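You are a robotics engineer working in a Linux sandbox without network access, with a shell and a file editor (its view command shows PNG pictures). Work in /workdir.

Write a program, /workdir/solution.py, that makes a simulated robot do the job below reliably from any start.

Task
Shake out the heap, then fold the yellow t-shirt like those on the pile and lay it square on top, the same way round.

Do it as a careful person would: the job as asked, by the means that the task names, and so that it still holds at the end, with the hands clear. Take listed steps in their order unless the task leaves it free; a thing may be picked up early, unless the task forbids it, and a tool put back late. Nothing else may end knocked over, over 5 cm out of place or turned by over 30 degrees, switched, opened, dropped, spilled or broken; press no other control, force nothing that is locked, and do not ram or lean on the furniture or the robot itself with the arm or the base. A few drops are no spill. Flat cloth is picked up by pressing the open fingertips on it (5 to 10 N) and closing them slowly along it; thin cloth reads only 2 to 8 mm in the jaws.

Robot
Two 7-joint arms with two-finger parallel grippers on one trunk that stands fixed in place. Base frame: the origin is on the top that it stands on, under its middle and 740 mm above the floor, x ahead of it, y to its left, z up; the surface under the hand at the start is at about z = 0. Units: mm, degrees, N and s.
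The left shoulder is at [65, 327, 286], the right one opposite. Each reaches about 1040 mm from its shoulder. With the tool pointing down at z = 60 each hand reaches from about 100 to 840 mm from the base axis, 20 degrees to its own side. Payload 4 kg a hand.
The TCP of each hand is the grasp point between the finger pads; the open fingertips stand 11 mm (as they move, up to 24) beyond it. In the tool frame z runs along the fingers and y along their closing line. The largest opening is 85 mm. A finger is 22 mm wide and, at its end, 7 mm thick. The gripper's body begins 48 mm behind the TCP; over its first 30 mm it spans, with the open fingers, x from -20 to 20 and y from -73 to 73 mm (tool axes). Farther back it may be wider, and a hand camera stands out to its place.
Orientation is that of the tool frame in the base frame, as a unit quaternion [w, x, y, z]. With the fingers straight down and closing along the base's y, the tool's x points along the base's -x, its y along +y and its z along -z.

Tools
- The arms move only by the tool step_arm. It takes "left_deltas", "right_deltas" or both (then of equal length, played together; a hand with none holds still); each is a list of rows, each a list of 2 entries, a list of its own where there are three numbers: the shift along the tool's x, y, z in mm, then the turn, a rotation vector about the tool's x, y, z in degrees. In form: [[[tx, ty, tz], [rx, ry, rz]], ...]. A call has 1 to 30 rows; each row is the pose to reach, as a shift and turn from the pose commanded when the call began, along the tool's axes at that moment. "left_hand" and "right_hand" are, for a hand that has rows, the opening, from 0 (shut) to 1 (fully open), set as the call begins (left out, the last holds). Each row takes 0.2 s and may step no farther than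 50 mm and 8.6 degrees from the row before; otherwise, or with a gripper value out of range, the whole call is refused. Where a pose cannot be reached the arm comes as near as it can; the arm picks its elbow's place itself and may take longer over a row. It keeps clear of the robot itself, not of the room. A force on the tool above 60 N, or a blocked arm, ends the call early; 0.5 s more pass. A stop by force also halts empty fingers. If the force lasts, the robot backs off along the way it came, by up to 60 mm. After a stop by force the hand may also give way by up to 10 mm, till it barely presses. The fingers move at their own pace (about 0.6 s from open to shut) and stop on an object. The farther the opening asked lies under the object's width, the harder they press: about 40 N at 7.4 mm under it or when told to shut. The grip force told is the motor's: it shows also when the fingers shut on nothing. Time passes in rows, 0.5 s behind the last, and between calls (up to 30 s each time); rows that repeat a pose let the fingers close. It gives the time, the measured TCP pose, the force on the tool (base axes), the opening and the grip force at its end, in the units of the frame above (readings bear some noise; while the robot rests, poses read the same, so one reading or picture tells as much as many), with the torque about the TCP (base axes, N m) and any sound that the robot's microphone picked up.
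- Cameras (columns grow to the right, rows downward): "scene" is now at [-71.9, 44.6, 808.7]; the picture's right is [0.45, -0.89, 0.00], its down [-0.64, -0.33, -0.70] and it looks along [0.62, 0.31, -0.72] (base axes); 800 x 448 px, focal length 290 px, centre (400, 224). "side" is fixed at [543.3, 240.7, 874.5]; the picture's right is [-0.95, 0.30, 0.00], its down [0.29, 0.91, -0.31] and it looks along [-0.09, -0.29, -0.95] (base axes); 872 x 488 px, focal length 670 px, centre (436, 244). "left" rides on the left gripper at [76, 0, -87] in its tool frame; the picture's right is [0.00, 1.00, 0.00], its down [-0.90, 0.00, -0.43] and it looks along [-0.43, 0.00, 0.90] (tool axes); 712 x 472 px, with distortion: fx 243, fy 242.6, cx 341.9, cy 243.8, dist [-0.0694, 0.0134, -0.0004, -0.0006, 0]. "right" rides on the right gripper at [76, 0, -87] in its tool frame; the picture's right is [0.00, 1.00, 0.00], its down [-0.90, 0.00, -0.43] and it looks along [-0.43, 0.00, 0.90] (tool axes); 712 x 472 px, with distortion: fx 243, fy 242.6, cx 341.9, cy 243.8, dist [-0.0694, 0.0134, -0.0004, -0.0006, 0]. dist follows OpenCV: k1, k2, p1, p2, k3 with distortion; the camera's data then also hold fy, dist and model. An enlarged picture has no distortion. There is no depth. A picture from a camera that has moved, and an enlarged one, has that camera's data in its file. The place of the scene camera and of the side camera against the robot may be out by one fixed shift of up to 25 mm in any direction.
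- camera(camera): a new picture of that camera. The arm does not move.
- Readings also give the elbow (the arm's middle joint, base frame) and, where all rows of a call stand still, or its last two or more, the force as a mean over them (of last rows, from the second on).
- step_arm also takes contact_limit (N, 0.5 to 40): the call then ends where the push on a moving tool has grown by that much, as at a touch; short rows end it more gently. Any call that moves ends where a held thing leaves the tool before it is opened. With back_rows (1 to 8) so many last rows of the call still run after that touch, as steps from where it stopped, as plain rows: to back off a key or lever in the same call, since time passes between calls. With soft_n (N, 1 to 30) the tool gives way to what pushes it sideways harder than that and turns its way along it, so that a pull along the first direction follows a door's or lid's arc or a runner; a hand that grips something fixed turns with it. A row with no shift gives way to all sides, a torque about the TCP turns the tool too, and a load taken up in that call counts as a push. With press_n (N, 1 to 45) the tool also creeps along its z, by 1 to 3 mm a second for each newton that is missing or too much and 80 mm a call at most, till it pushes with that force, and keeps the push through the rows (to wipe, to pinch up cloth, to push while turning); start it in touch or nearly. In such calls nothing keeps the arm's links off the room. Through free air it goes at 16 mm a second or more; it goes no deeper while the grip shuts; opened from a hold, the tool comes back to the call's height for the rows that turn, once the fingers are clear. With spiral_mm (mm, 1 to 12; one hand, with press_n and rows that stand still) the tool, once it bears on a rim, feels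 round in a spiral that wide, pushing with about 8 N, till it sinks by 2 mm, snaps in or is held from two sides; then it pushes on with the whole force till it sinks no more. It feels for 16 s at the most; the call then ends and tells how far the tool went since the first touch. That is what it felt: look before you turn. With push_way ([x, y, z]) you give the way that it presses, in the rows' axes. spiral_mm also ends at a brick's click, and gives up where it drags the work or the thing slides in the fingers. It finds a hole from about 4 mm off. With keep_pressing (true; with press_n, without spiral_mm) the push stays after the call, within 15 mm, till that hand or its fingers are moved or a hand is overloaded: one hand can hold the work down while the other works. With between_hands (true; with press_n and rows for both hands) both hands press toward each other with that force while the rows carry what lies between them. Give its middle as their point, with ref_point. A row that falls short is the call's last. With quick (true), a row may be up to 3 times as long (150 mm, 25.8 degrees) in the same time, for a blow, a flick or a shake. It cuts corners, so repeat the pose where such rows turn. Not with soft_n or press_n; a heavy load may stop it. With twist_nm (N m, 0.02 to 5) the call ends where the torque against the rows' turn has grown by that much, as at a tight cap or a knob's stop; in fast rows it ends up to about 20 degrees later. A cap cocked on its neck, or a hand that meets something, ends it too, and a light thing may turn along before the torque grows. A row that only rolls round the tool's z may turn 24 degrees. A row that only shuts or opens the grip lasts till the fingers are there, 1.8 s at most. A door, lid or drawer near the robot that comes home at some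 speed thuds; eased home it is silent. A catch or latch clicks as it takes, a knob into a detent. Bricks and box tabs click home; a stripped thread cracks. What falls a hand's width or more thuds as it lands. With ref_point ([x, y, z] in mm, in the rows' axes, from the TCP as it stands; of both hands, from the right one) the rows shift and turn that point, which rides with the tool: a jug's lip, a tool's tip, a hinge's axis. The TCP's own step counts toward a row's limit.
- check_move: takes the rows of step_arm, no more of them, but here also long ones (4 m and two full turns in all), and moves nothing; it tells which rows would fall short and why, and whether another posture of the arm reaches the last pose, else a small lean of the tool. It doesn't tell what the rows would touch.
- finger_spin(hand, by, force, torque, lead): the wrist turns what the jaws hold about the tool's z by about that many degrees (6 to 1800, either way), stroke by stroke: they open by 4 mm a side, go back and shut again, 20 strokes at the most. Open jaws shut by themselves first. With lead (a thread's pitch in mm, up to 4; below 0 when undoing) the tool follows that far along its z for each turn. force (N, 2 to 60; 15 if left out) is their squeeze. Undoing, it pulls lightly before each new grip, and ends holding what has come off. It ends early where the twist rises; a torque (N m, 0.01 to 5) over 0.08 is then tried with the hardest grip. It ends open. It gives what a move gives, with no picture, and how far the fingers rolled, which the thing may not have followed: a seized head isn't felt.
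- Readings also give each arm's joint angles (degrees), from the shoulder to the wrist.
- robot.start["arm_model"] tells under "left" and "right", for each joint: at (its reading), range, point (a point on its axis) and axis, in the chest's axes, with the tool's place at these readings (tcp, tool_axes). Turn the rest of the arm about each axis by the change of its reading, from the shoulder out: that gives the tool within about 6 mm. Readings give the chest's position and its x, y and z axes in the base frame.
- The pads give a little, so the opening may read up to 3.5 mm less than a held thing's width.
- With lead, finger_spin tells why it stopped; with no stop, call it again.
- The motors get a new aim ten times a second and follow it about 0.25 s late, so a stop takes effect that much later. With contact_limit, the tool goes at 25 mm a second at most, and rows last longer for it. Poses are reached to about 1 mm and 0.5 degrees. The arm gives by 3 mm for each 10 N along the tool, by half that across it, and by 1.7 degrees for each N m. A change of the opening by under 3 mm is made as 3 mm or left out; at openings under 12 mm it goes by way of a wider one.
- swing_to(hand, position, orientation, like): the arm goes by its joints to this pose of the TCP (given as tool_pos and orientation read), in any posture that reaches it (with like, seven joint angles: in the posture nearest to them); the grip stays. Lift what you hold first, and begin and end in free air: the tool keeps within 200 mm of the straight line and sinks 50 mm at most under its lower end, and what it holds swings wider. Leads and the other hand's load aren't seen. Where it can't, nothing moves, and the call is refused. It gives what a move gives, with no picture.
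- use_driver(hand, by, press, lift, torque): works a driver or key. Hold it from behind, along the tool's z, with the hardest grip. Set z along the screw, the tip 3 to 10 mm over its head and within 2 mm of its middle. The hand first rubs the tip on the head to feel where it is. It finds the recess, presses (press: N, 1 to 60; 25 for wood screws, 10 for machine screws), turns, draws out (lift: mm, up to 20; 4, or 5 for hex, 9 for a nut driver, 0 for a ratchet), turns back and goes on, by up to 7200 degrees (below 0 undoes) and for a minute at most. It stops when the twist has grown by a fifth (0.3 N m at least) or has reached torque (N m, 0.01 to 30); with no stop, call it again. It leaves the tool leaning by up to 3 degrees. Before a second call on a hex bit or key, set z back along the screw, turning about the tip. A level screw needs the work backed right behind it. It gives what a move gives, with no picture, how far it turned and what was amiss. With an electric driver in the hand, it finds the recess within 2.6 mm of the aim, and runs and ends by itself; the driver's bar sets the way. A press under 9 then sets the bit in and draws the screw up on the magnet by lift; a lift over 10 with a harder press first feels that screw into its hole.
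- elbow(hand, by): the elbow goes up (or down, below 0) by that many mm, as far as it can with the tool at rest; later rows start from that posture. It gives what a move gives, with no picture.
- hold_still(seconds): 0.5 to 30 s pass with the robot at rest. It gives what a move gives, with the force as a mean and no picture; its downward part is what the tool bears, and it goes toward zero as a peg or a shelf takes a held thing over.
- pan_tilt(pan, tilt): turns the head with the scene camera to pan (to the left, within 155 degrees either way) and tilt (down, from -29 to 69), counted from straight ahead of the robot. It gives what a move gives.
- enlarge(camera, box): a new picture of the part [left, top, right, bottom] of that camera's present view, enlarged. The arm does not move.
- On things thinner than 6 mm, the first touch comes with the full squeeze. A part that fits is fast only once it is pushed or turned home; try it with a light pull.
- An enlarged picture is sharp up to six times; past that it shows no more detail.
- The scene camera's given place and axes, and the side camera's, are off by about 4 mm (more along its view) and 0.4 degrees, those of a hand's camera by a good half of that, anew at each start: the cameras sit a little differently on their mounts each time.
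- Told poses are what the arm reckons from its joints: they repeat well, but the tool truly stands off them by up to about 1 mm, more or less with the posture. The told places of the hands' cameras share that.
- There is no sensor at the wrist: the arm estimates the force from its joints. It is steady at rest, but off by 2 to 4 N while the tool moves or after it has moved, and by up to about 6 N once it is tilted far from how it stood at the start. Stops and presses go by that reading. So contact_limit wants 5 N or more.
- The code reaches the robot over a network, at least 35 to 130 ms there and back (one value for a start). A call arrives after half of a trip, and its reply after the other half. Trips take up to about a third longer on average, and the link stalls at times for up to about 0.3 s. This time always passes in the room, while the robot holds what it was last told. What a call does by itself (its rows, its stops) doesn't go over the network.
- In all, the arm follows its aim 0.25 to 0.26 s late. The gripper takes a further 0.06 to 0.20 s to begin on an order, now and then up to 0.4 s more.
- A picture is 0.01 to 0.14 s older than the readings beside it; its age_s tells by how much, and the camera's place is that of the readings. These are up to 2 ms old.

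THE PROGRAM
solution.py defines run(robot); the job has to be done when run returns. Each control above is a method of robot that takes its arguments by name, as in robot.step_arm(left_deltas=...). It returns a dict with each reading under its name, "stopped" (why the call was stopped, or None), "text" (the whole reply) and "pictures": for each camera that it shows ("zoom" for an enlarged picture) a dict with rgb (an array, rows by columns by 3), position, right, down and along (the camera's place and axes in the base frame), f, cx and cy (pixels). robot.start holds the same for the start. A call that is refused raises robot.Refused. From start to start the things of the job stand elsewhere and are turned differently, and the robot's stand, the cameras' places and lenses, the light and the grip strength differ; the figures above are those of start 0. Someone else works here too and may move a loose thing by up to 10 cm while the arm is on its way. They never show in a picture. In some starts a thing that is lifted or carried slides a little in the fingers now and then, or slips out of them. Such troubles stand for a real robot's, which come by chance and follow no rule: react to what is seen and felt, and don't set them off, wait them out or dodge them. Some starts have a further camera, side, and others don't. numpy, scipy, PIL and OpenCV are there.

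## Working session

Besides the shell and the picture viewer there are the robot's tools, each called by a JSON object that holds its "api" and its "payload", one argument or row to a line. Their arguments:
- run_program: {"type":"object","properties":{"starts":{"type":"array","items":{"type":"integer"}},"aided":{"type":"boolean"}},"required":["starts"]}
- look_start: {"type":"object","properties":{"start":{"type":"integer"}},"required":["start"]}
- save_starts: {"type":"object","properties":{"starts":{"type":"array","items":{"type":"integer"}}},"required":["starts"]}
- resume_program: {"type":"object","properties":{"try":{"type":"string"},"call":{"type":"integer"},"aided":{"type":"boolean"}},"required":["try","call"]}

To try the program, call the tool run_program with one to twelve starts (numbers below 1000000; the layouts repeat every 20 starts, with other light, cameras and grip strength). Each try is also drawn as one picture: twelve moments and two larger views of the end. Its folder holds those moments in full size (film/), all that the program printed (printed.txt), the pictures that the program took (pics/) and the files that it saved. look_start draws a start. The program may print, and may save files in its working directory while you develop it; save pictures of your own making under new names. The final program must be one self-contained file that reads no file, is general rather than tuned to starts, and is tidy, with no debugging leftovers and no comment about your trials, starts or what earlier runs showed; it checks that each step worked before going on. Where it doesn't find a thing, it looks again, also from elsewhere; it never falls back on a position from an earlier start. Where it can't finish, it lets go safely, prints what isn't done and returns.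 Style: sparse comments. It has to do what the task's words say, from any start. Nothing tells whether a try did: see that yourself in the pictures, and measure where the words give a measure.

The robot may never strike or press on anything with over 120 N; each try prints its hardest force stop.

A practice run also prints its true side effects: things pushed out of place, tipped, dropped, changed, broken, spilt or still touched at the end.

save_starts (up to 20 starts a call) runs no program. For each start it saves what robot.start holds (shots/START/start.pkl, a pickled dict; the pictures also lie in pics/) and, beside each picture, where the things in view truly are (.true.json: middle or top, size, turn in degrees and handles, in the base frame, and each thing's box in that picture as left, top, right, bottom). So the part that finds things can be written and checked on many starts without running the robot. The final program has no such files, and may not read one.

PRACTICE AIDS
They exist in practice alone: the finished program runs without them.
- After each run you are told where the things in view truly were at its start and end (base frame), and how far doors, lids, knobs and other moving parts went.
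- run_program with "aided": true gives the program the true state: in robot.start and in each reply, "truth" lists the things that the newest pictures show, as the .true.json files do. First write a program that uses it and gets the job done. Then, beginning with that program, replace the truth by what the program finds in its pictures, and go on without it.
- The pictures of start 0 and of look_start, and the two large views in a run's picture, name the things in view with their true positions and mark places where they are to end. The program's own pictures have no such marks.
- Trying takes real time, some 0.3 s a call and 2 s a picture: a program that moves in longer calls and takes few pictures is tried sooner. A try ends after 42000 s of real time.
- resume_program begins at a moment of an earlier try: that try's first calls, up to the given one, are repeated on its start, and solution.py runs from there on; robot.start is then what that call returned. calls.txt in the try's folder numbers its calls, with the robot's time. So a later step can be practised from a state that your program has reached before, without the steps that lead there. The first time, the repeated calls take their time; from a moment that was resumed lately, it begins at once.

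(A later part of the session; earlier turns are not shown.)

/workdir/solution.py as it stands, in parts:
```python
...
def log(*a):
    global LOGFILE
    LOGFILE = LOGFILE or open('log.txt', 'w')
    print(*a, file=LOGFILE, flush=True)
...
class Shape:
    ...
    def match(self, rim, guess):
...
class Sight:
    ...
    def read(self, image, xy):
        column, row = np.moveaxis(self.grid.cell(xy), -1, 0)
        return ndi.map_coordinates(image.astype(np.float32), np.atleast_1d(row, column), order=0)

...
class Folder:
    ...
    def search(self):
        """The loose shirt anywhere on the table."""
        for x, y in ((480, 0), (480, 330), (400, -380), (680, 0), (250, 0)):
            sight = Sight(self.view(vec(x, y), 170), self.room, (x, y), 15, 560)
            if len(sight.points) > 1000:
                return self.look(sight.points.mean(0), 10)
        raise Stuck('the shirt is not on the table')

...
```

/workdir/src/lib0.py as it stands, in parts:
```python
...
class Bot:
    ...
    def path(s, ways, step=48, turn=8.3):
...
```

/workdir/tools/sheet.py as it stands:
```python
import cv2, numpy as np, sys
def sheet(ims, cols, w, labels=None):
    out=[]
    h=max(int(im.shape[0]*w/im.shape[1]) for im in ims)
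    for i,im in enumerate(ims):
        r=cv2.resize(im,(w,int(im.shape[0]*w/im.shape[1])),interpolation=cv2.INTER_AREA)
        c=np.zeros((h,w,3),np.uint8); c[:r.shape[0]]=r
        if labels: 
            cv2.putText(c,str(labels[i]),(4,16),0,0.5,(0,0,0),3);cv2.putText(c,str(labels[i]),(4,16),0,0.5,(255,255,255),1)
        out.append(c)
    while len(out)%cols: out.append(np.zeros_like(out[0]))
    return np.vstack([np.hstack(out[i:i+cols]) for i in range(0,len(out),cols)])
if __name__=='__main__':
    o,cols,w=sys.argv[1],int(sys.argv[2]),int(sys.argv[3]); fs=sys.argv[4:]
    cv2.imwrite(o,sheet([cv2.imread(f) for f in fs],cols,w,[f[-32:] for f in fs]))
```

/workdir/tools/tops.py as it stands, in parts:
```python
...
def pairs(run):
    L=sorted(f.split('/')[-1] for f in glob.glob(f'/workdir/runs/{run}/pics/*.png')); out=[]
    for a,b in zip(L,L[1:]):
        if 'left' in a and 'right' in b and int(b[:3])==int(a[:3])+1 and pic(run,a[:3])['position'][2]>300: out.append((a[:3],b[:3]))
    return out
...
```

```bash
cd /workdir && rm -f v/a.png v/b.png; python tools/tops.py v/a.png r=1.7 cols=4 014_start120 -2 -1 2>&1 | tail -1; python - <<'E'
import sys; sys.path[:0]=['/workdir','/workdir/tools']
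import tops
for s in (120,124,129,136,132,137): print(s, tops.pairs(f'014_start{s}'))
E
grep -E 'LOST|NOTE|STOP' runs/014_start*/log.txt | cut -c1-520 | grep -v 'changed by as much as was asked'
```

```text
120 [('008', '009'), ('011', '012'), ('113', '114'), ('136', '137'), ('162', '163'), ('165', '166'), ('168', '169'), ('175', '176'), ('179', '180'), ('184', '185'), ('187', '188'), ('193', '194'), ('196', '197'), ('201', '202'), ('204', '205'), ('210', '211'), ('213', '214'), ('218', '219'), ('222', '223')]
124 [('008', '009'), ('011', '012'), ('204', '205')]
129 [('008', '009'), ('011', '012'), ('097', '098'), ('191', '192')]
136 [('008', '009'), ('011', '012'), ('097', '098'), ('165', '166'), ('169', '170')]
132 [('008', '009'), ('011', '012'), ('148', '149')]
137 [('008', '009'), ('011', '012'), ('092', '093')]
runs/014_start120/log.txt:  #33 t=51.4 shake_out/release 3 R[ 219. -120.  264.] F[ 1. -0. -1.] w36.8 q[ 32.  -2. -20. 117.  -1.  65. -21.]  NOTE ['right hand out of reach, approached as far as the arm can: row 3 (row 3: the arm would meet the other arm; short by 18.0 mm and 0.0 degrees)']
runs/014_start120/log.txt:LOST a hand did not get there
runs/014_start120/log.txt:  #129 t=200.6 stack/release 1 L[232. 335.  83.] F[ 0. -0.  0.] w27.6 q[ -13.   21.  -13.  140.    7.   33. -153.] R[374. 238.  80.] F[ 0.  0. -0.] w28.0 q[61. 59.  0. 52. -0. 69. 86.] STOP stopped in row 1 (left hand): the arm was blocked (hand on the other arm); the commanded pose is now the measured one NOTE ['stops so far: 1', 'stopped in row 1 (left hand): the arm was blocked (hand on the other arm); the commanded pose is now the measured one']
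runs/014_start120/log.txt:  #130 t=201.5 stack/release 3 L[227. 324.  84.] F[-0. -0.  0.] w27.6 q[  -8.   22.  -13.  140.    7.   35. -158.] R[355. 218.  86.] F[ 1. -1.  1.] w28.0 q[62. 54. -0. 63.  0. 63. 85.]  NOTE ['left hand out of reach, approached as far as the arm can: row 1 (row 1: the arm would meet the other arm; short by 17.0 mm and 3.0 degrees)', 'stops so far: 1']
runs/014_start120/log.txt:LOST a hand did not get there
runs/014_start120/log.txt:  #131 t=204.0 work/recover 4 L[228. 325. 303.] F[-1. -0.  0.] w27.6 q[  -8.   -6.   -9.  115.   -0.   87. -147.]  NOTE ['stops so far: 1']
runs/014_start120/log.txt:  #132 t=205.4 work/recover 4 R[355. 217. 304.] F[-0.  1. -2.] w28.0 q[61. 47. -2. 36.  1. 97. 85.]  NOTE ['stops so far: 1']
runs/014_start120/log.txt:  #133 t=208.0 take_anywhere/view 8 L[277. 467. 423.] F[-0. -1. -1.] w84.8 q[ 52. -28.  46.  97.  23.  98. -37.] R[304. 183. 424.] F[0. 0. 0.] w85.2 q[ 69.  35.  12.  37.  -8. 103.   3.]  NOTE ['stops so far: 1']
runs/014_start120/log.txt:  #136 t=210.9 search/view 4 L[420. 194. 424.] F[-0. -1. -1.] w84.8 q[67.  6. 54. 81. -5. 89.  6.] R[ 419. -192.  424.] F[-0.  1.  1.] w85.2 q[48.  5. 30. 80. -3. 89.  4.]  NOTE ['stops so far: 1']
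runs/014_start120/log.txt:  #139 t=213.8 look/view 5 L[328. 515. 424.] F[ 1. -0. -0.] w84.8 q[ 51. -16.  66.  90.  16.  91. -19.] R[342. 204. 425.] F[-0.  0. -0.] w85.2 q[ 67.  37.  16.  33. -11. 100.   4.]  NOTE ['stops so far: 1']
runs/014_start120/log.txt:LOST the shirt is not where it was laid
runs/014_start120/log.txt:  #142 t=214.9 work/recover 1 L[330. 514. 424.] F[ 1. -0. -0.] w84.8 q[ 51. -16.  66.  89.  16.  91. -19.]  NOTE ['stops so far: 1']
runs/014_start120/log.txt:  #143 t=219.5 recover/settle swing_to L[330. 514. 424.] F[-0.  0.  0.] w84.8 q[-31.  -3.   3.  88.   0.  88.  -0.]  NOTE ['stops so far: 1']
runs/014_start120/log.txt:  #144 t=221.0 work/recover 1 R[339. 207. 423.] F[-2.  1. -1.] w85.2 q[ 67.  37.  15.  33. -11. 100.   4.]  NOTE ['stops so far: 1']
runs/014_start120/log.txt:  #145 t=223.7 search/view 5 L[418. 195. 425.] F[-0. -1. -1.] w84.8 q[ -6.   6. -30.  79.   3.  89.  -3.] R[ 420. -192.  425.] F[ 0. -1. -1.] w85.2 q[46.  5. 28. 80. -3. 89.  3.]  NOTE ['stops so far: 1']
runs/014_start120/log.txt:  #148 t=226.5 look/view 5 L[331. 512. 424.] F[-0. -0. -1.] w84.8 q[-33.  -3.   0.  88.   0.  89.  -0.] R[341. 204. 424.] F[-1.  2.  0.] w85.2 q[ 67.  37.  15.  33. -10. 101.   4.]  NOTE ['stops so far: 1']
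runs/014_start120/log.txt:LOST the shirt is not where it was laid
runs/014_start120/log.txt:  #151 t=228.3 work/recover 1 L[329. 515. 424.] F[ 0. -1. -1.] w84.8 q[-34.  -3.   1.  88.   0.  89.   0.]  NOTE ['stops so far: 1']
runs/014_start120/log.txt:  #152 t=229.9 work/recover 1 R[339. 206. 423.] F[-1.  2. -1.] w85.2 q[ 67.  37.  15.  34. -10. 100.   4.]  NOTE ['stops so far: 1']
runs/014_start120/log.txt:  #153 t=232.4 search/view 5 L[418. 195. 426.] F[ 0. -1. -1.] w84.8 q[ -4.   6. -27.  79.   3.  89.  -2.] R[ 417. -193.  423.] F[-1. -0. -1.] w85.2 q[48.  5. 31. 81. -3. 89.  4.]  NOTE ['stops so far: 1']
runs/014_start120/log.txt:  #156 t=234.7 look/view 5 L[328. 515. 425.] F[-0. -2. -1.] w84.8 q[-32.  -3.   3.  88.   0.  89.   0.] R[340. 208. 422.] F[ 2. -0. -1.] w85.2 q[ 67.  38.  14.  32. -10. 101.   4.]  NOTE ['stops so far: 1']
runs/014_start120/log.txt:LOST the shirt is not where it was laid
runs/014_start120/log.txt:  #159 t=236.5 work/recover 1 L[328. 512. 424.] F[-0. -1. -1.] w84.8 q[-32.  -3.   3.  88.   0.  88.  -0.]  NOTE ['stops so far: 1']
runs/014_start120/log.txt:  #160 t=238.1 work/recover 1 R[339. 205. 424.] F[1. 2. 1.] w85.2 q[ 67.  37.  14.  32. -10. 101.   4.]  NOTE ['stops so far: 1']
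runs/014_start120/log.txt:  #161 t=240.7 search/view 5 L[419. 195. 424.] F[-1. -0. -2.] w84.8 q[ -6.   7. -30.  79.   4.  89.  -4.] R[ 416. -194.  423.] F[-1.  2. -1.] w85.2 q[47.  5. 30. 81. -3. 89.  3.]  NOTE ['stops so far: 1']
runs/014_start120/log.txt:  #164 t=243.6 look/view 5 L[330. 513. 424.] F[-1.  0.  0.] w84.8 q[-34.  -3.   0.  88.   0.  88.  -0.] R[343. 207. 424.] F[-2.  1. -2.] w85.2 q[ 66.  38.  14.  32. -10. 100.   3.]  NOTE ['stops so far: 1']
runs/014_start120/log.txt:LOST the shirt is not where it was laid
runs/014_start120/log.txt:  #167 t=245.4 work/recover 1 L[328. 515. 424.] F[ 0. -0.  1.] w84.8 q[-34.  -3.   1.  88.  -0.  89.   1.]  NOTE ['stops so far: 1']
runs/014_start120/log.txt:  #168 t=246.9 work/recover 1 R[340. 205. 423.] F[ 0.  3. -2.] w85.2 q[ 67.  37.  14.  34.  -9. 100.   4.]  NOTE ['stops so far: 1']
runs/014_start120/log.txt:  #169 t=248.8 search/view 5 L[419. 193. 424.] F[-0. -0. -0.] w84.8 q[ -4.   7. -28.  79.   4.  89.  -3.] R[ 416. -195.  424.] F[-2.  1. -0.] w85.2 q[47.  5. 30. 81. -3. 89.  3.]  NOTE ['stops so far: 1']
runs/014_start120/log.txt:  #172 t=251.8 look/view 5 L[329. 515. 423.] F[-0. -1. -1.] w84.8 q[-32.  -3.   2.  88.   0.  88.   1.] R[339. 207. 423.] F[-2.  1. -1.] w85.2 q[ 66.  38.  13.  32.  -9. 101.   3.]  NOTE ['stops so far: 1']
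runs/014_start120/log.txt:LOST the shirt is not where it was laid
runs/014_start120/log.txt:  #175 t=252.8 work/recover 1 L[330. 514. 424.] F[-0. -1. -1.] w84.8 q[-32.  -2.   2.  88.   0.  89.  -0.]  NOTE ['stops so far: 1']
runs/014_start120/log.txt:  #176 t=254.3 work/recover 1 R[339. 207. 423.] F[-1.  2. -1.] w85.2 q[ 66.  38.  13.  32.  -9. 101.   3.]  NOTE ['stops so far: 1']
runs/014_start120/log.txt:  #177 t=256.9 search/view 5 L[419. 196. 425.] F[-1. -1. -1.] w84.8 q[ -7.   7. -32.  79.   4.  89.  -3.] R[ 420. -192.  425.] F[-1. -1. -0.] w85.2 q[46.  5. 28. 80. -3. 89.  3.]  NOTE ['stops so far: 1']
runs/014_start120/log.txt:  #180 t=260.0 look/view 5 L[328. 512. 425.] F[ 1. -1. -1.] w84.8 q[-35.  -3.  -1.  88.   0.  89.  -0.] R[339. 204. 423.] F[ 1.  0. -1.] w85.2 q[ 67.  37.  14.  34. -10. 100.   4.]  NOTE ['stops so far: 1']
runs/014_start120/log.txt:LOST the shirt is not where it was laid
runs/014_start120/log.txt:  #183 t=261.8 work/recover 1 L[330. 516. 424.] F[ 0. -1. -2.] w84.8 q[-35.  -2.  -1.  88.   0.  89.   0.]  NOTE ['stops so far: 1']
runs/014_start120/log.txt:  #184 t=263.3 work/recover 1 R[339. 207. 422.] F[ 0. -0. -2.] w85.2 q[ 67.  37.  14.  33. -10. 100.   4.]  NOTE ['stops so far: 1']
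runs/014_start120/log.txt:  #185 t=265.9 search/view 5 L[418. 195. 425.] F[ 1. -1. -0.] w84.8 q[ -5.   6. -29.  79.   3.  89.  -3.] R[ 419. -192.  424.] F[-0.  1. -2.] w85.2 q[47.  5. 30. 80. -3. 89.  4.]  NOTE ['stops so far: 1']
runs/014_start120/log.txt:  #188 t=269.0 look/view 5 L[330. 515. 424.] F[ 0. -1. -1.] w84.8 q[-33.  -3.   1.  88.   0.  89.  -0.] R[341. 207. 426.] F[-0.  1. -1.] w85.2 q[ 66.  37.  14.  32.  -9. 101.   3.]  NOTE ['stops so far: 1']
runs/014_start120/log.txt:LOST the shirt is not where it was laid
runs/014_start120/log.txt:  #191 t=270.1 work/recover 1 L[330. 516. 424.] F[ 0. -1. -1.] w84.8 q[-33.  -3.   1.  88.   0.  89.   0.]  NOTE ['stops so far: 1']
runs/014_start120/log.txt:  #192 t=270.8 work/recover 1 R[340. 209. 423.] F[-0.  0. -1.] w85.2 q[ 66.  38.  13.  32.  -9. 100.   4.]  NOTE ['stops so far: 1']
runs/014_start120/log.txt:  #193 t=271.8 withdraw 2 L[320. 480. 404.] F[ 0.  0. -0.] w84.8 q[-31.  -2.  -1.  90.   0.  92.  -0.]  NOTE ['stops so far: 1']
runs/014_start120/log.txt:  #194 t=274.6 withdraw 8 R[ 317. -480.  406.] F[0. 2. 0.] w85.2 q[39. -8. 62. 92.  6. 92. -8.]  NOTE ['stops so far: 1']
runs/014_start124/log.txt:LOST a hand did not get there
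runs/014_start124/log.txt:LOST a hand did not get there
runs/014_start124/log.txt:  #118 t=197.7 advance/spread 4 L[ 234. -239.  556.] F[ 4. -4.  0.] w3.2 q[ 76.  28.   9.  28.  -5.  98. -61.] R[ 626. -338.  554.] F[-4.  3. -0.] w3.2 q[ -3.  26.  -0.  30.  -4. 101. 159.]  NOTE ['left hand out of reach, approached as far as the arm can: row 2 (row 2: the arm would meet the other arm; short by 17.0 mm and 2.0 degrees)']
runs/014_start124/log.txt:LOST a hand did not get there
runs/014_start132/log.txt:  #69 t=125.0 advance/spread 13 L[750. 186.  64.] F[-0. -1.  0.] w3.6 q[176. -82.  94.  35.  82.  93. 130.] R[ 530. -230.   46.] F[ 1.  0. -1.] w3.6 q[ 39.  48.  44. 100. -42.  50. -96.]  NOTE ['left hand out of reach, approached as far as the arm can: row 12 (row 12: joint 1 at its end (1 is at the shoulder); short by 25.0 mm and 1.0 degrees)']
runs/014_start132/log.txt:LOST a hand did not get there
runs/014_start132/log.txt:  #72 t=127.5 work/recover 4 L[750. 188.  80.] F[-2. -1.  2.] w60.3 q[175. -80.  97.  36.  79.  92. 130.]  NOTE ['left hand out of reach, approached as far as the arm can: row 1 (row 1: joint 1 at its end (1 is at the shoulder); short by 44.0 mm and 0.0 degrees)']
runs/014_start132/log.txt:LOST the cloth slipped out
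runs/014_start136/log.txt:LOST the cloth could not be pinched
runs/014_start137/log.txt:  #110 t=211.2 take_corner/pinch 3 R[ 336. -394.  118.] F[ 0. -0.  0.] w46.4 q[  31.   89.  130.  133.  -60.  117. -175.]  NOTE ['right hand out of reach, approached as far as the arm can: row 3 (row 3: joint 6, 7 at its end (1 is at the shoulder); short by 6.0 mm and 4.0 degrees)']
```

```bash
cd /workdir && ls runs/014_start120/pics/*.png | sed 's/.*\///' | head -40 | tr '\n' ' '; echo; head -30 runs/014_start120/calls.txt | cut -c1-110; cat tools/crop.py tools/sheet.py
```

```text
000_left.png 000_right.png 000_scene.png 000_side.png 006_scene.png 008_left.png 009_right.png 011_left.png 012_right.png 019_right.png 026_side.png 028_side.png 030_side.png 031_left.png 047_side.png 049_side.png 052_side.png 053_right.png 064_side.png 066_side.png 069_side.png 070_left.png 082_side.png 087_side.png 092_left.png 105_side.png 108_side.png 113_left.png 114_right.png 124_side.png 127_side.png 132_left.png 134_left.png 136_left.png 137_right.png 148_side.png 149_left.png 151_side.png 152_left.png 154_side.png 
1 7.2 s swing_to
2 14.8 s swing_to
3 16.1 s pan_tilt
4 16.2 s camera
5 17.1 s step_arm
6 17.2 s camera
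7 17.4 s camera
8 19.6 s step_arm
9 19.6 s camera
10 19.7 s camera
11 25.1 s step_arm
12 27.6 s step_arm
13 29.0 s step_arm
14 31.4 s step_arm
15 31.4 s camera
16 32.5 s step_arm
17 33.7 s step_arm
18 34.9 s step_arm
19 35.7 s step_arm
20 37.5 s step_arm
21 37.6 s camera
22 40.4 s step_arm
23 40.5 s camera
24 42.2 s step_arm
25 42.3 s camera
26 42.4 s camera
27 44.1 s step_arm
28 45.9 s step_arm
29 46.9 s step_arm
30 48.1 s step_arm
"crop.py out run x,y,z half cols n1 n2 ...: crops round a place"
import sys,cv2,numpy as np; sys.path[:0]=['/workdir','/workdir/tools']
import solution as S; from tops import pic; from sheet import sheet
out,run,c,half,cols,*ns=sys.argv[1:]; c=np.array(c.split(','),float); ims=[]
for n in ns:
    if '_start' in n: run=n; continue
    p=pic(run,n); u,v=S.project(p,c); r=float(half)*p['f']/((c-p['position'])@p['along']); k=200/r
    ims.append(cv2.warpAffine(p['rgb'][...,::-1],np.array([[k,0,200-k*u],[0,k,170-k*v]]),(400,340),flags=cv2.INTER_CUBIC))
cv2.imwrite(out,sheet(ims,int(cols),400,[n for n in ns if '_start' not in n]))
import cv2, numpy as np, sys
def sheet(ims, cols, w, labels=None):
    out=[]
    h=max(int(im.shape[0]*w/im.shape[1]) for im in ims)
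    for i,im in enumerate(ims):
        r=cv2.resize(im,(w,int(im.shape[0]*w/im.shape[1])),interpolation=cv2.INTER_AREA)
        c=np.zeros((h,w,3),np.uint8); c[:r.shape[0]]=r
        if labels: 
            cv2.putText(c,str(labels[i]),(4,16),0,0.5,(0,0,0),3);cv2.putText(c,str(labels[i]),(4,16),0,0.5,(255,255,255),1)
        out.append(c)
    while len(out)%cols: out.append(np.zeros_like(out[0]))
    return np.vstack([np.hstack(out[i:i+cols]) for i in range(0,len(out),cols)])
if __name__=='__main__':
    o,cols,w=sys.argv[1],int(sys.argv[2]),int(sys.argv[3]); fs=sys.argv[4:]
    cv2.imwrite(o,sheet([cv2.imread(f) for f in fs],cols,w,[f[-32:] for f in fs]))
```

```bash
cd /workdir && cat > tools/looks.py <<'E'
"looks.py out [r= h= cols=] start...: top view of every look after a lay"
import sys,glob,re,numpy as np,cv2; sys.path[:0]=['/workdir','/workdir/tools']
import solution as S; from tops import pic,top; from sheet import sheet
def index(run):
    L=open(f'/workdir/runs/{run}/log.txt').read().split('\n')
    P=sorted(f.split('/')[-1][:3] for f in glob.glob(f'/workdir/runs/{run}/pics/*.png') if '/000_' not in f)
    cams=[i for i,l in enumerate(L) if re.match(r'  #\d+ (camera|enlarge)',l)]
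    return L,dict(zip(cams,P))
if __name__=='__main__':
    o=dict(r=1.9,h=400,cols=4,key='look/view'); ims=[]; lab=[]
    for a in sys.argv[2:]:
        if '=' in a: k,v=a.split('='); o[k]=v; continue
        L,P=index(a); n=0
        for i,l in enumerate(L):
            if o['key'] in l:
                ns=[]; j=i+1
                while j<len(L) and (j in P or 'TRUE' in L[j]):
                    if j in P: ns.append(P[j])
                    j+=1
                m=next(filter(None,(re.search(r'sight \d+ \[\s*(\S+)\s+(\S+)\]',x) for x in L[j:j+8])),None)
                if not m or not ns or 'not where' in ' '.join(L[j:j+2]): continue
                ims.append(top([pic(a,n) for n in ns],[float(m[1]),float(m[2])],float(o['h']),float(o['r']),4)); lab.append(a[9:]+' '+l.split()[1]+' '+','.join(ns))
    cv2.imwrite(sys.argv[1],sheet(ims,int(o['cols']),ims[0].shape[1],lab))
E
rm -f v/a.png v/b.png; python tools/looks.py v/a.png 014_start120 014_start124 014_start129; python tools/looks.py v/b.png 014_start136 014_start132 014_start137
```

```text
(no output)
```

View /workdir/v/a.png

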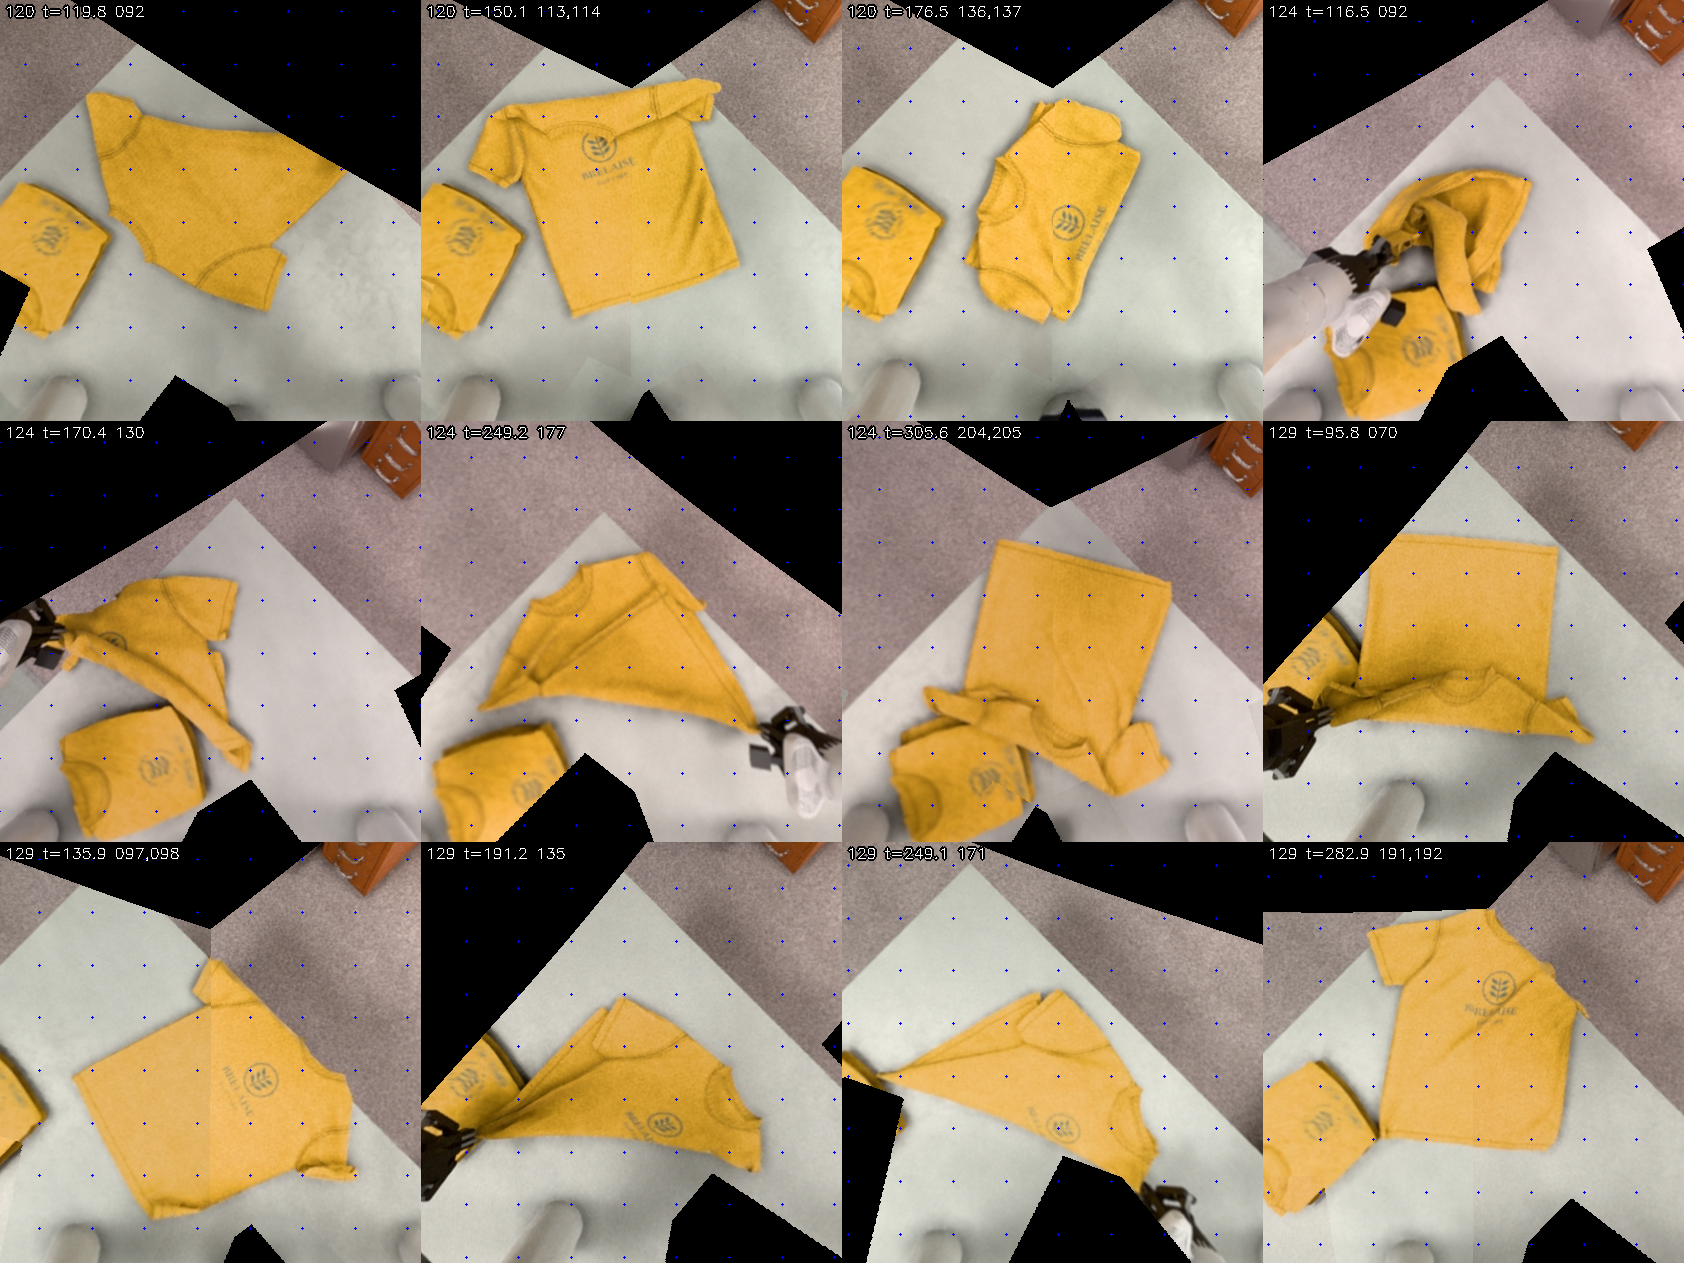

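View /workdir/v/b.png

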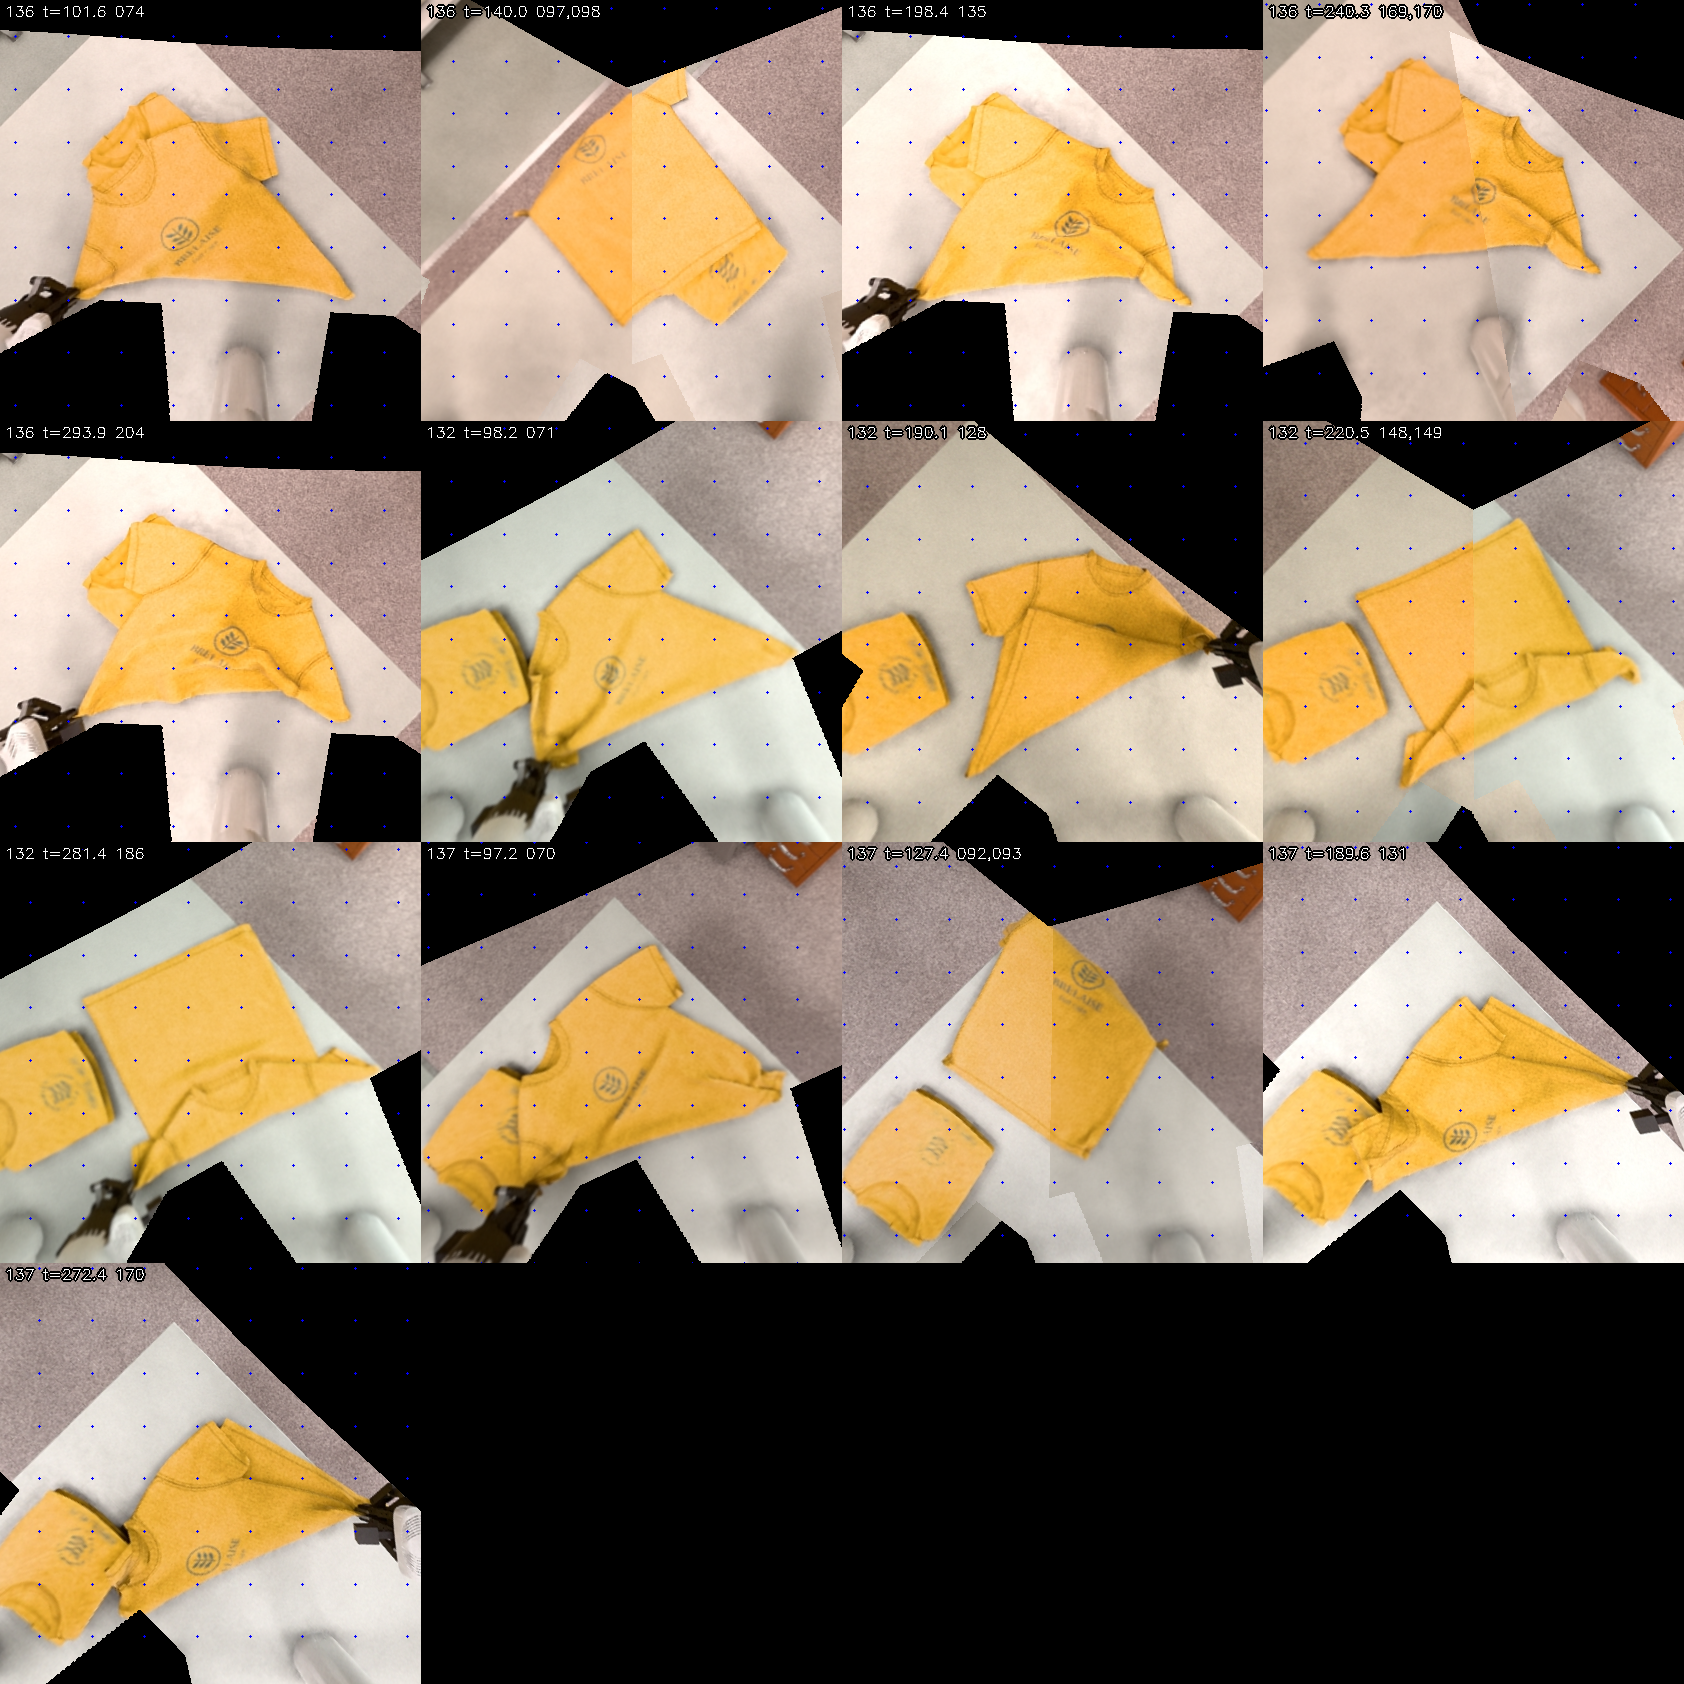

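```bash
cd /workdir && f(){ grep -v camera runs/014_start$1/log.txt | awk -v a=$2 -v b=$3 '{ if ($1 ~ /^#/) {n=substr($1,2)+0}; if (n>=a && n<=b) print }' | sed 's/ NOTE.*//; s/STOP.*/STOP/; s/\. / /g; s/\.\]/]/g; s/  */ /g' | cut -c1-210; }; f 132 36 69; echo; f 124 40 56
```

```text
 #36 t=63.0 shake_out/take_tail 16 L[654 172 279] F[-0 -2 2] w3.6 q[ 11 46 -12 43 9 91 116] 
 #38 t=64.8 shake_out/take_tail 5 R[ 346 -120 283] F[-1 -0 0] w85.3 q[ 16 6 -23 106 3 63 -3] 
 sight 2 [417 -63]
 #41 t=66.3 take_tail/pinch 3 R[515 -70 180] F[ 1 -2 1] w46.3 q[ 17 37 -21 81 14 65 5] 
 #42 t=67.9 take_tail/pinch 4 R[515 -71 30] F[0 0 1] w46.3 q[ 20 49 -17 89 18 44 1] 
 #43 t=69.1 take_tail/pinch 2 R[514 -71 25] F[-1 -0 -0] w46.3 q[ 20 49 -16 90 18 44 1] 
 #44 t=70.3 take_tail/pinch 3 R[515 -70 27] F[-1 -1 7] w2.8 q[ 20 49 -16 90 18 44 1] 
 #45 t=71.2 take_tail/pinch 1 R[514 -71 31] F[ 0 0 -1] w2.8 q[ 20 49 -17 89 18 45 1] 
plan ends 0.9 [ 270 -110] 25 1.0
 #46 t=74.1 spread/carry 10 L[406 98 420] F[-0 -3 -0] w3.6 q[45 14 17 70 -4 97 51] R[ 514 -139 419] F[2 2 0] w2.8 q[ 8 29 -33 51 16 103 66] 
 #47 t=81.6 spread/stretch 7 L[338 240 420] F[ 1 -5 0] w3.6 q[39 -4 20 90 1 94 61] R[ 582 -281 418] F[-1 4 -0] w2.8 q[ -7 34 -31 42 17 107 86] STOP
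 #48 t=85.4 spread/shake 10 L[348 219 418] F[-1 -3 -0] w3.6 q[37 -1 16 87 0 94 59] R[ 572 -263 420] F[-1 1 -1] w2.8 q[ -5 33 -30 44 16 106 83] 
 #50 t=87.7 spread/stretch 2 L[337 242 419] F[ 1 -6 -1] w3.6 q[36 -4 17 90 1 94 62] R[ 583 -284 419] F[-3 4 -1] w2.8 q[ -6 34 -30 41 17 107 86] STOP
span 530
 #51 t=89.0 spread_by_ends/spread 3 L[520 302 384] F[ 0 -1 -1] w3.6 q[19 21 25 68 -8 93 84] R[ 738 -186 383] F[0 1 0] w2.8 q[ 6 46 -26 29 22 89 81] 
 #52 t=93.3 spread_by_ends/spread 13 L[163 120 35] F[ 1 -0 3] w3.6 q[ 70 30 8 139 -12 18 29] R[ 381 -342 31] F[-2 1 0] w2.8 q[-16 34 -19 130 32 20 70] 
 #54 t=94.8 spread/release 1 R[ 378 -342 33] F[2 1 1] w36.0 q[-17 34 -19 130 32 20 70] 
 #55 t=96.0 spread/release 3 R[ 340 -360 127] F[ 0 -1 -1] w36.0 q[-36 18 -37 130 18 37 86] 
 #56 t=98.2 look/view 5 R[ 432 -124 424] F[ 0 -1 1] w85.3 q[40 11 14 73 -3 90 3] 
 sight 3 [415 -42]
 ink 479
shirt fit 0.94 [219 379] [-159 19] up True [-245 361] [-195 390] [-135 421] [219 379]left [-155 21]e
 waist [False, False] [0.32, 0.0, 0.0, 0.0, 1.0, 0.0, 0.0, 0.58]
 pairs 5.4[219 379][-245 361]1 8.4[219 379][-195 390]1 15.8[219 379][-135 421]1 23.8[219 379][-245 361]0 28.0[-245 361][-155 21]1
 #58 t=100.9 take_pair/pinch 4 R[580 -49 266] F[ 0 -1 -0] w37.9 q[ 39 42 26 55 -17 86 -40] 
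 #59 t=102.7 take_pair/pinch 6 R[578 -50 28] F[1 1 1] w37.9 q[ 39 56 22 74 -22 55 -36] 
 #60 t=103.8 take_pair/pinch 2 R[580 -49 25] F[0 0 2] w37.9 q[ 39 56 22 74 -22 54 -36] 
 #61 t=105.0 take_pair/pinch 3 R[581 -49 26] F[-0 -2 8] w3.6 q[ 39 56 22 74 -22 54 -35] 
 #62 t=106.5 take_pair/pinch 1 R[579 -50 29] F[ 0 -1 0] w3.6 q[ 39 55 22 74 -22 55 -35] 
 #63 t=111.3 spread/carry 14 L[581 259 445] F[-1 0 -1] w3.6 q[162 -41 103 42 47 114 137] R[ 366 -114 446] F[ 0 -0 -1] w3.6 q[ 87 15 71 73 -14 102 -139] 
 #64 t=114.0 spread/stretch 4 L[599 293 446] F[-2 -2 -0] w3.6 q[159 -42 103 40 49 113 138] R[ 347 -148 445] F[ 2 2 -1] w3.6 q[ 95 6 72 79 -6 99 -144] STOP
 #65 t=117.5 spread/shake 10 L[591 278 446] F[-1 -3 -1] w3.6 q[161 -41 103 41 49 114 136] R[ 354 -134 446] F[-1 -0 -1] w3.6 q[ 92 10 73 76 -10 101 -141] 
 #67 t=119.5 spread/stretch 3 L[601 296 446] F[-3 -4 1] w3.6 q[160 -42 103 39 50 114 138] R[ 345 -151 446] F[3 3 0] w3.6 q[ 97 5 73 79 -5 100 -145] STOP
span 481
 #68 t=121.2 advance/spread 3 L[421 383 410] F[-0 -2 0] w3.6 q[111 -29 82 82 30 101 126] R[180 -36 412] F[ 1 -2 0] w3.6 q[ 119 -2 51 88 1 92 -158] 
 #69 t=125.0 advance/spread 13 L[750 186 64] F[-0 -1 0] w3.6 q[176 -82 94 35 82 93 130] R[ 530 -230 46] F[ 1 0 -1] w3.6 q[ 39 48 44 100 -42 50 -96] 
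LOST a hand did not get there

 #40 t=67.6 take_tail/pinch 4 R[384 19 182] F[-1 -0 -1] w46.4 q[ 30 32 -26 91 16 60 19] 
 #41 t=69.2 take_tail/pinch 5 R[382 19 29] F[1 0 1] w46.4 q[ 34 46 -20 100 23 39 13] 
 #42 t=70.2 take_tail/pinch 2 R[383 20 26] F[ 0 -0 1] w46.4 q[ 34 46 -20 100 23 38 13] 
 #43 t=72.1 take_tail/pinch 3 R[384 20 25] F[2 0 7] w6.7 q[ 35 46 -20 100 23 38 13] 
 #44 t=73.7 take_tail/pinch 1 R[381 19 29] F[ 1 1 -1] w6.4 q[ 34 46 -20 100 23 39 13] 
plan ends 4.9 [310 90] -35 1.0
 #45 t=76.3 spread/carry 9 L[519 31 449] F[16 8 48] w5.1 q[ 28 37 2 28 -11 114 91] R[443 -82 389] F[-16 -9 -49] w6.4 q[ 22 24 -21 63 11 98 17] 
LOST a hand did not get there
 #46 t=77.7 work/recover 1 R[443 -83 390] F[-15 -9 -50] w60.2 q[ 22 23 -21 64 11 98 17] 
 #47 t=78.5 work/recover 1 L[517 31 459] F[15 5 43] w5.1 q[ 29 34 2 31 -10 111 91] 
 #48 t=79.3 work/recover 1 R[442 -81 393] F[-18 -6 -39] w60.2 q[ 22 23 -21 64 11 97 17] 
 #49 t=82.6 shake_out/take_tail 13 L[ 289 -353 569] F[ 0 -3 0] w5.1 q[77 28 6 40 4 64 31] R[ 310 -473 405] F[-0 -0 -0] w84.8 q[-20 -2 12 90 -2 94 -1] 
LOST a hand did not get there
 #51 t=83.5 work/recover 1 L[ 290 -353 568] F[ 0 -5 1] w5.1 q[77 28 6 40 4 64 31] 
 #52 t=84.3 work/recover 1 R[ 311 -473 405] F[-1 -0 0] w84.8 q[-20 -2 12 90 -2 94 -1] 
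 #53 t=85.7 shake_out/take_tail 3 L[ 313 -333 634] F[ 1 -4 0] w5.1 q[70 28 3 30 -2 70 32] R[ 320 -480 404] F[-1 -0 -1] w84.8 q[-19 -2 11 91 0 91 -1] 
 #54 t=89.7 shake_out/take_tail 16 L[409 157 278] F[ 0 -4 -0] w5.1 q[33 13 8 97 -2 70 76] 
 #56 t=91.2 shake_out/take_tail 4 R[ 284 -226 283] F[ 0 -0 1] w84.8 q[ 4 -11 -16 121 -4 64 6] 
 sight 3 [ 351 -173]
```

```bash
cd /workdir && f(){ grep -v camera runs/014_start$1/log.txt | awk -v a=$2 -v b=$3 '{ if ($1 ~ /^#/) {n=substr($1,2)+0}; if (n>=a && n<=b) print }' | sed 's/ NOTE.*//; s/STOP.*/STOP/; s/\. / /g; s/\.\]/]/g; s/  */ /g' | cut -c1-210; }; f 120 110 130; rm -f v/a.png; ls runs/014_start120/pics/1[4-7]*.png | sed 's/.*\///' | tr '\n' ' '; python tools/crop.py v/a.png 014_start120 330,370,80 330 4 148 151 154 157 162 163 175 176 2>&1 | tail -1
```

```text
 #110 t=176.5 look/view 5 L[334 190 423] F[ 0 0 -1] w85.2 q[37 -6 9 91 1 89 -1] R[ 337 -138 424] F[ 1 1 -1] w85.2 q[60 -2 24 87 1 88 -0] 
 sight 6 [392 31]
 ink 1800
 halved [339 -65] 64 length 242 mark 57.0 sides [173 174] [0.95, 1.0, 0.04, 0.052]
 stack 3.7/1/64 6.6/-1/64 6.6/-1/-116 9.0/1/-116 9.7/1/64 12.6/-1/64 12.6/-1/-116 15.0/1/-116
 #113 check {'stopped': None, 'text': 'every row is in reach', 'every row is in reach': '', 'truth': [{'name': 'yellow t-shirt', 'centre': [389.0, 30.0, 8.0], 'corners': [[597.0, 50.0, 9.0], [290.0, 201.0, 5.0]
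 #114 t=180.1 stack/pinch 6 L[322 155 264] F[-1 -1 0] w37.6 q[ 35 4 2 111 0 65 -98] R[247 2 264] F[-0 1 -2] w38.4 q[ 72 12 13 101 -3 67 7] 
 #115 t=181.9 stack/pinch 6 L[321 155 31] F[ 0 -0 0] w38.0 q[ 34 32 1 131 -1 17 -97] R[247 1 31] F[0 1 0] w38.8 q[ 66 36 8 119 -11 26 14] 
 #116 t=182.9 stack/pinch 2 L[322 154 27] F[1 0 3] w38.0 q[ 34 33 0 131 -2 16 -96] R[247 2 28] F[-1 0 4] w38.8 q[ 66 37 8 119 -11 25 14] 
 #117 t=184.7 stack/pinch 3 L[321 153 28] F[0 0 9] w6.0 q[ 34 33 1 132 -1 15 -96] R[248 2 28] F[-0 1 6] w4.8 q[ 65 36 7 119 -11 24 15] 
 #118 t=185.9 stack/pinch 1 L[320 155 33] F[ 0 -0 -0] w4.8 q[ 34 32 1 131 -2 18 -96] R[246 1 33] F[-0 2 -0] w4.4 q[ 66 36 8 119 -11 26 14] 
 #119 t=188.2 advance/stack 4 L[366 133 274] F[ 0 -1 -2] w4.8 q[ 35 10 3 102 -0 68 -96] R[291 -19 273] F[-0 0 -1] w4.0 q[62 13 11 98 -3 69 14] 
 #120 t=192.3 advance/stack 17 L[237 350 448] F[1 0 0] w4.4 q[ 13 -18 11 95 4 103 -149] R[377 249 449] F[-0 1 -1] w4.0 q[61 38 -1 30 1 91 85] 
 #123 t=195.2 advance/stack 7 L[347 517 300] F[ 1 -0 0] w4.4 q[ 3 6 41 103 -5 73 -108] R[483 413 295] F[0 1 0] w4.0 q[61 57 2 29 -2 57 87] 
 #126 t=199.8 advance/stack 10 L[232 335 83] F[-4 2 5] w4.4 q[ -13 21 -13 140 7 34 -153] R[374 239 81] F[ 6 -0 -5] w4.0 q[61 59 0 53 -0 69 86] 
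 #129 t=200.6 stack/release 1 L[232 335 83] F[ 0 -0 0] w27.6 q[ -13 21 -13 140 7 33 -153] R[374 238 80] F[ 0 0 -0] w28.0 q[61 59 0 52 -0 69 86] STOP
 #130 t=201.5 stack/release 3 L[227 324 84] F[-0 -0 0] w27.6 q[ -8 22 -13 140 7 35 -158] R[355 218 86] F[ 1 -1 1] w28.0 q[62 54 -0 63 0 63 85] 
LOST a hand did not get there
148_side.png 149_left.png 151_side.png 152_left.png 154_side.png 155_left.png 162_left.png 163_right.png 165_left.png 166_right.png 168_left.png 169_right.png 175_left.png 176_right.png 179_left.png IndexError: list index out of range
```

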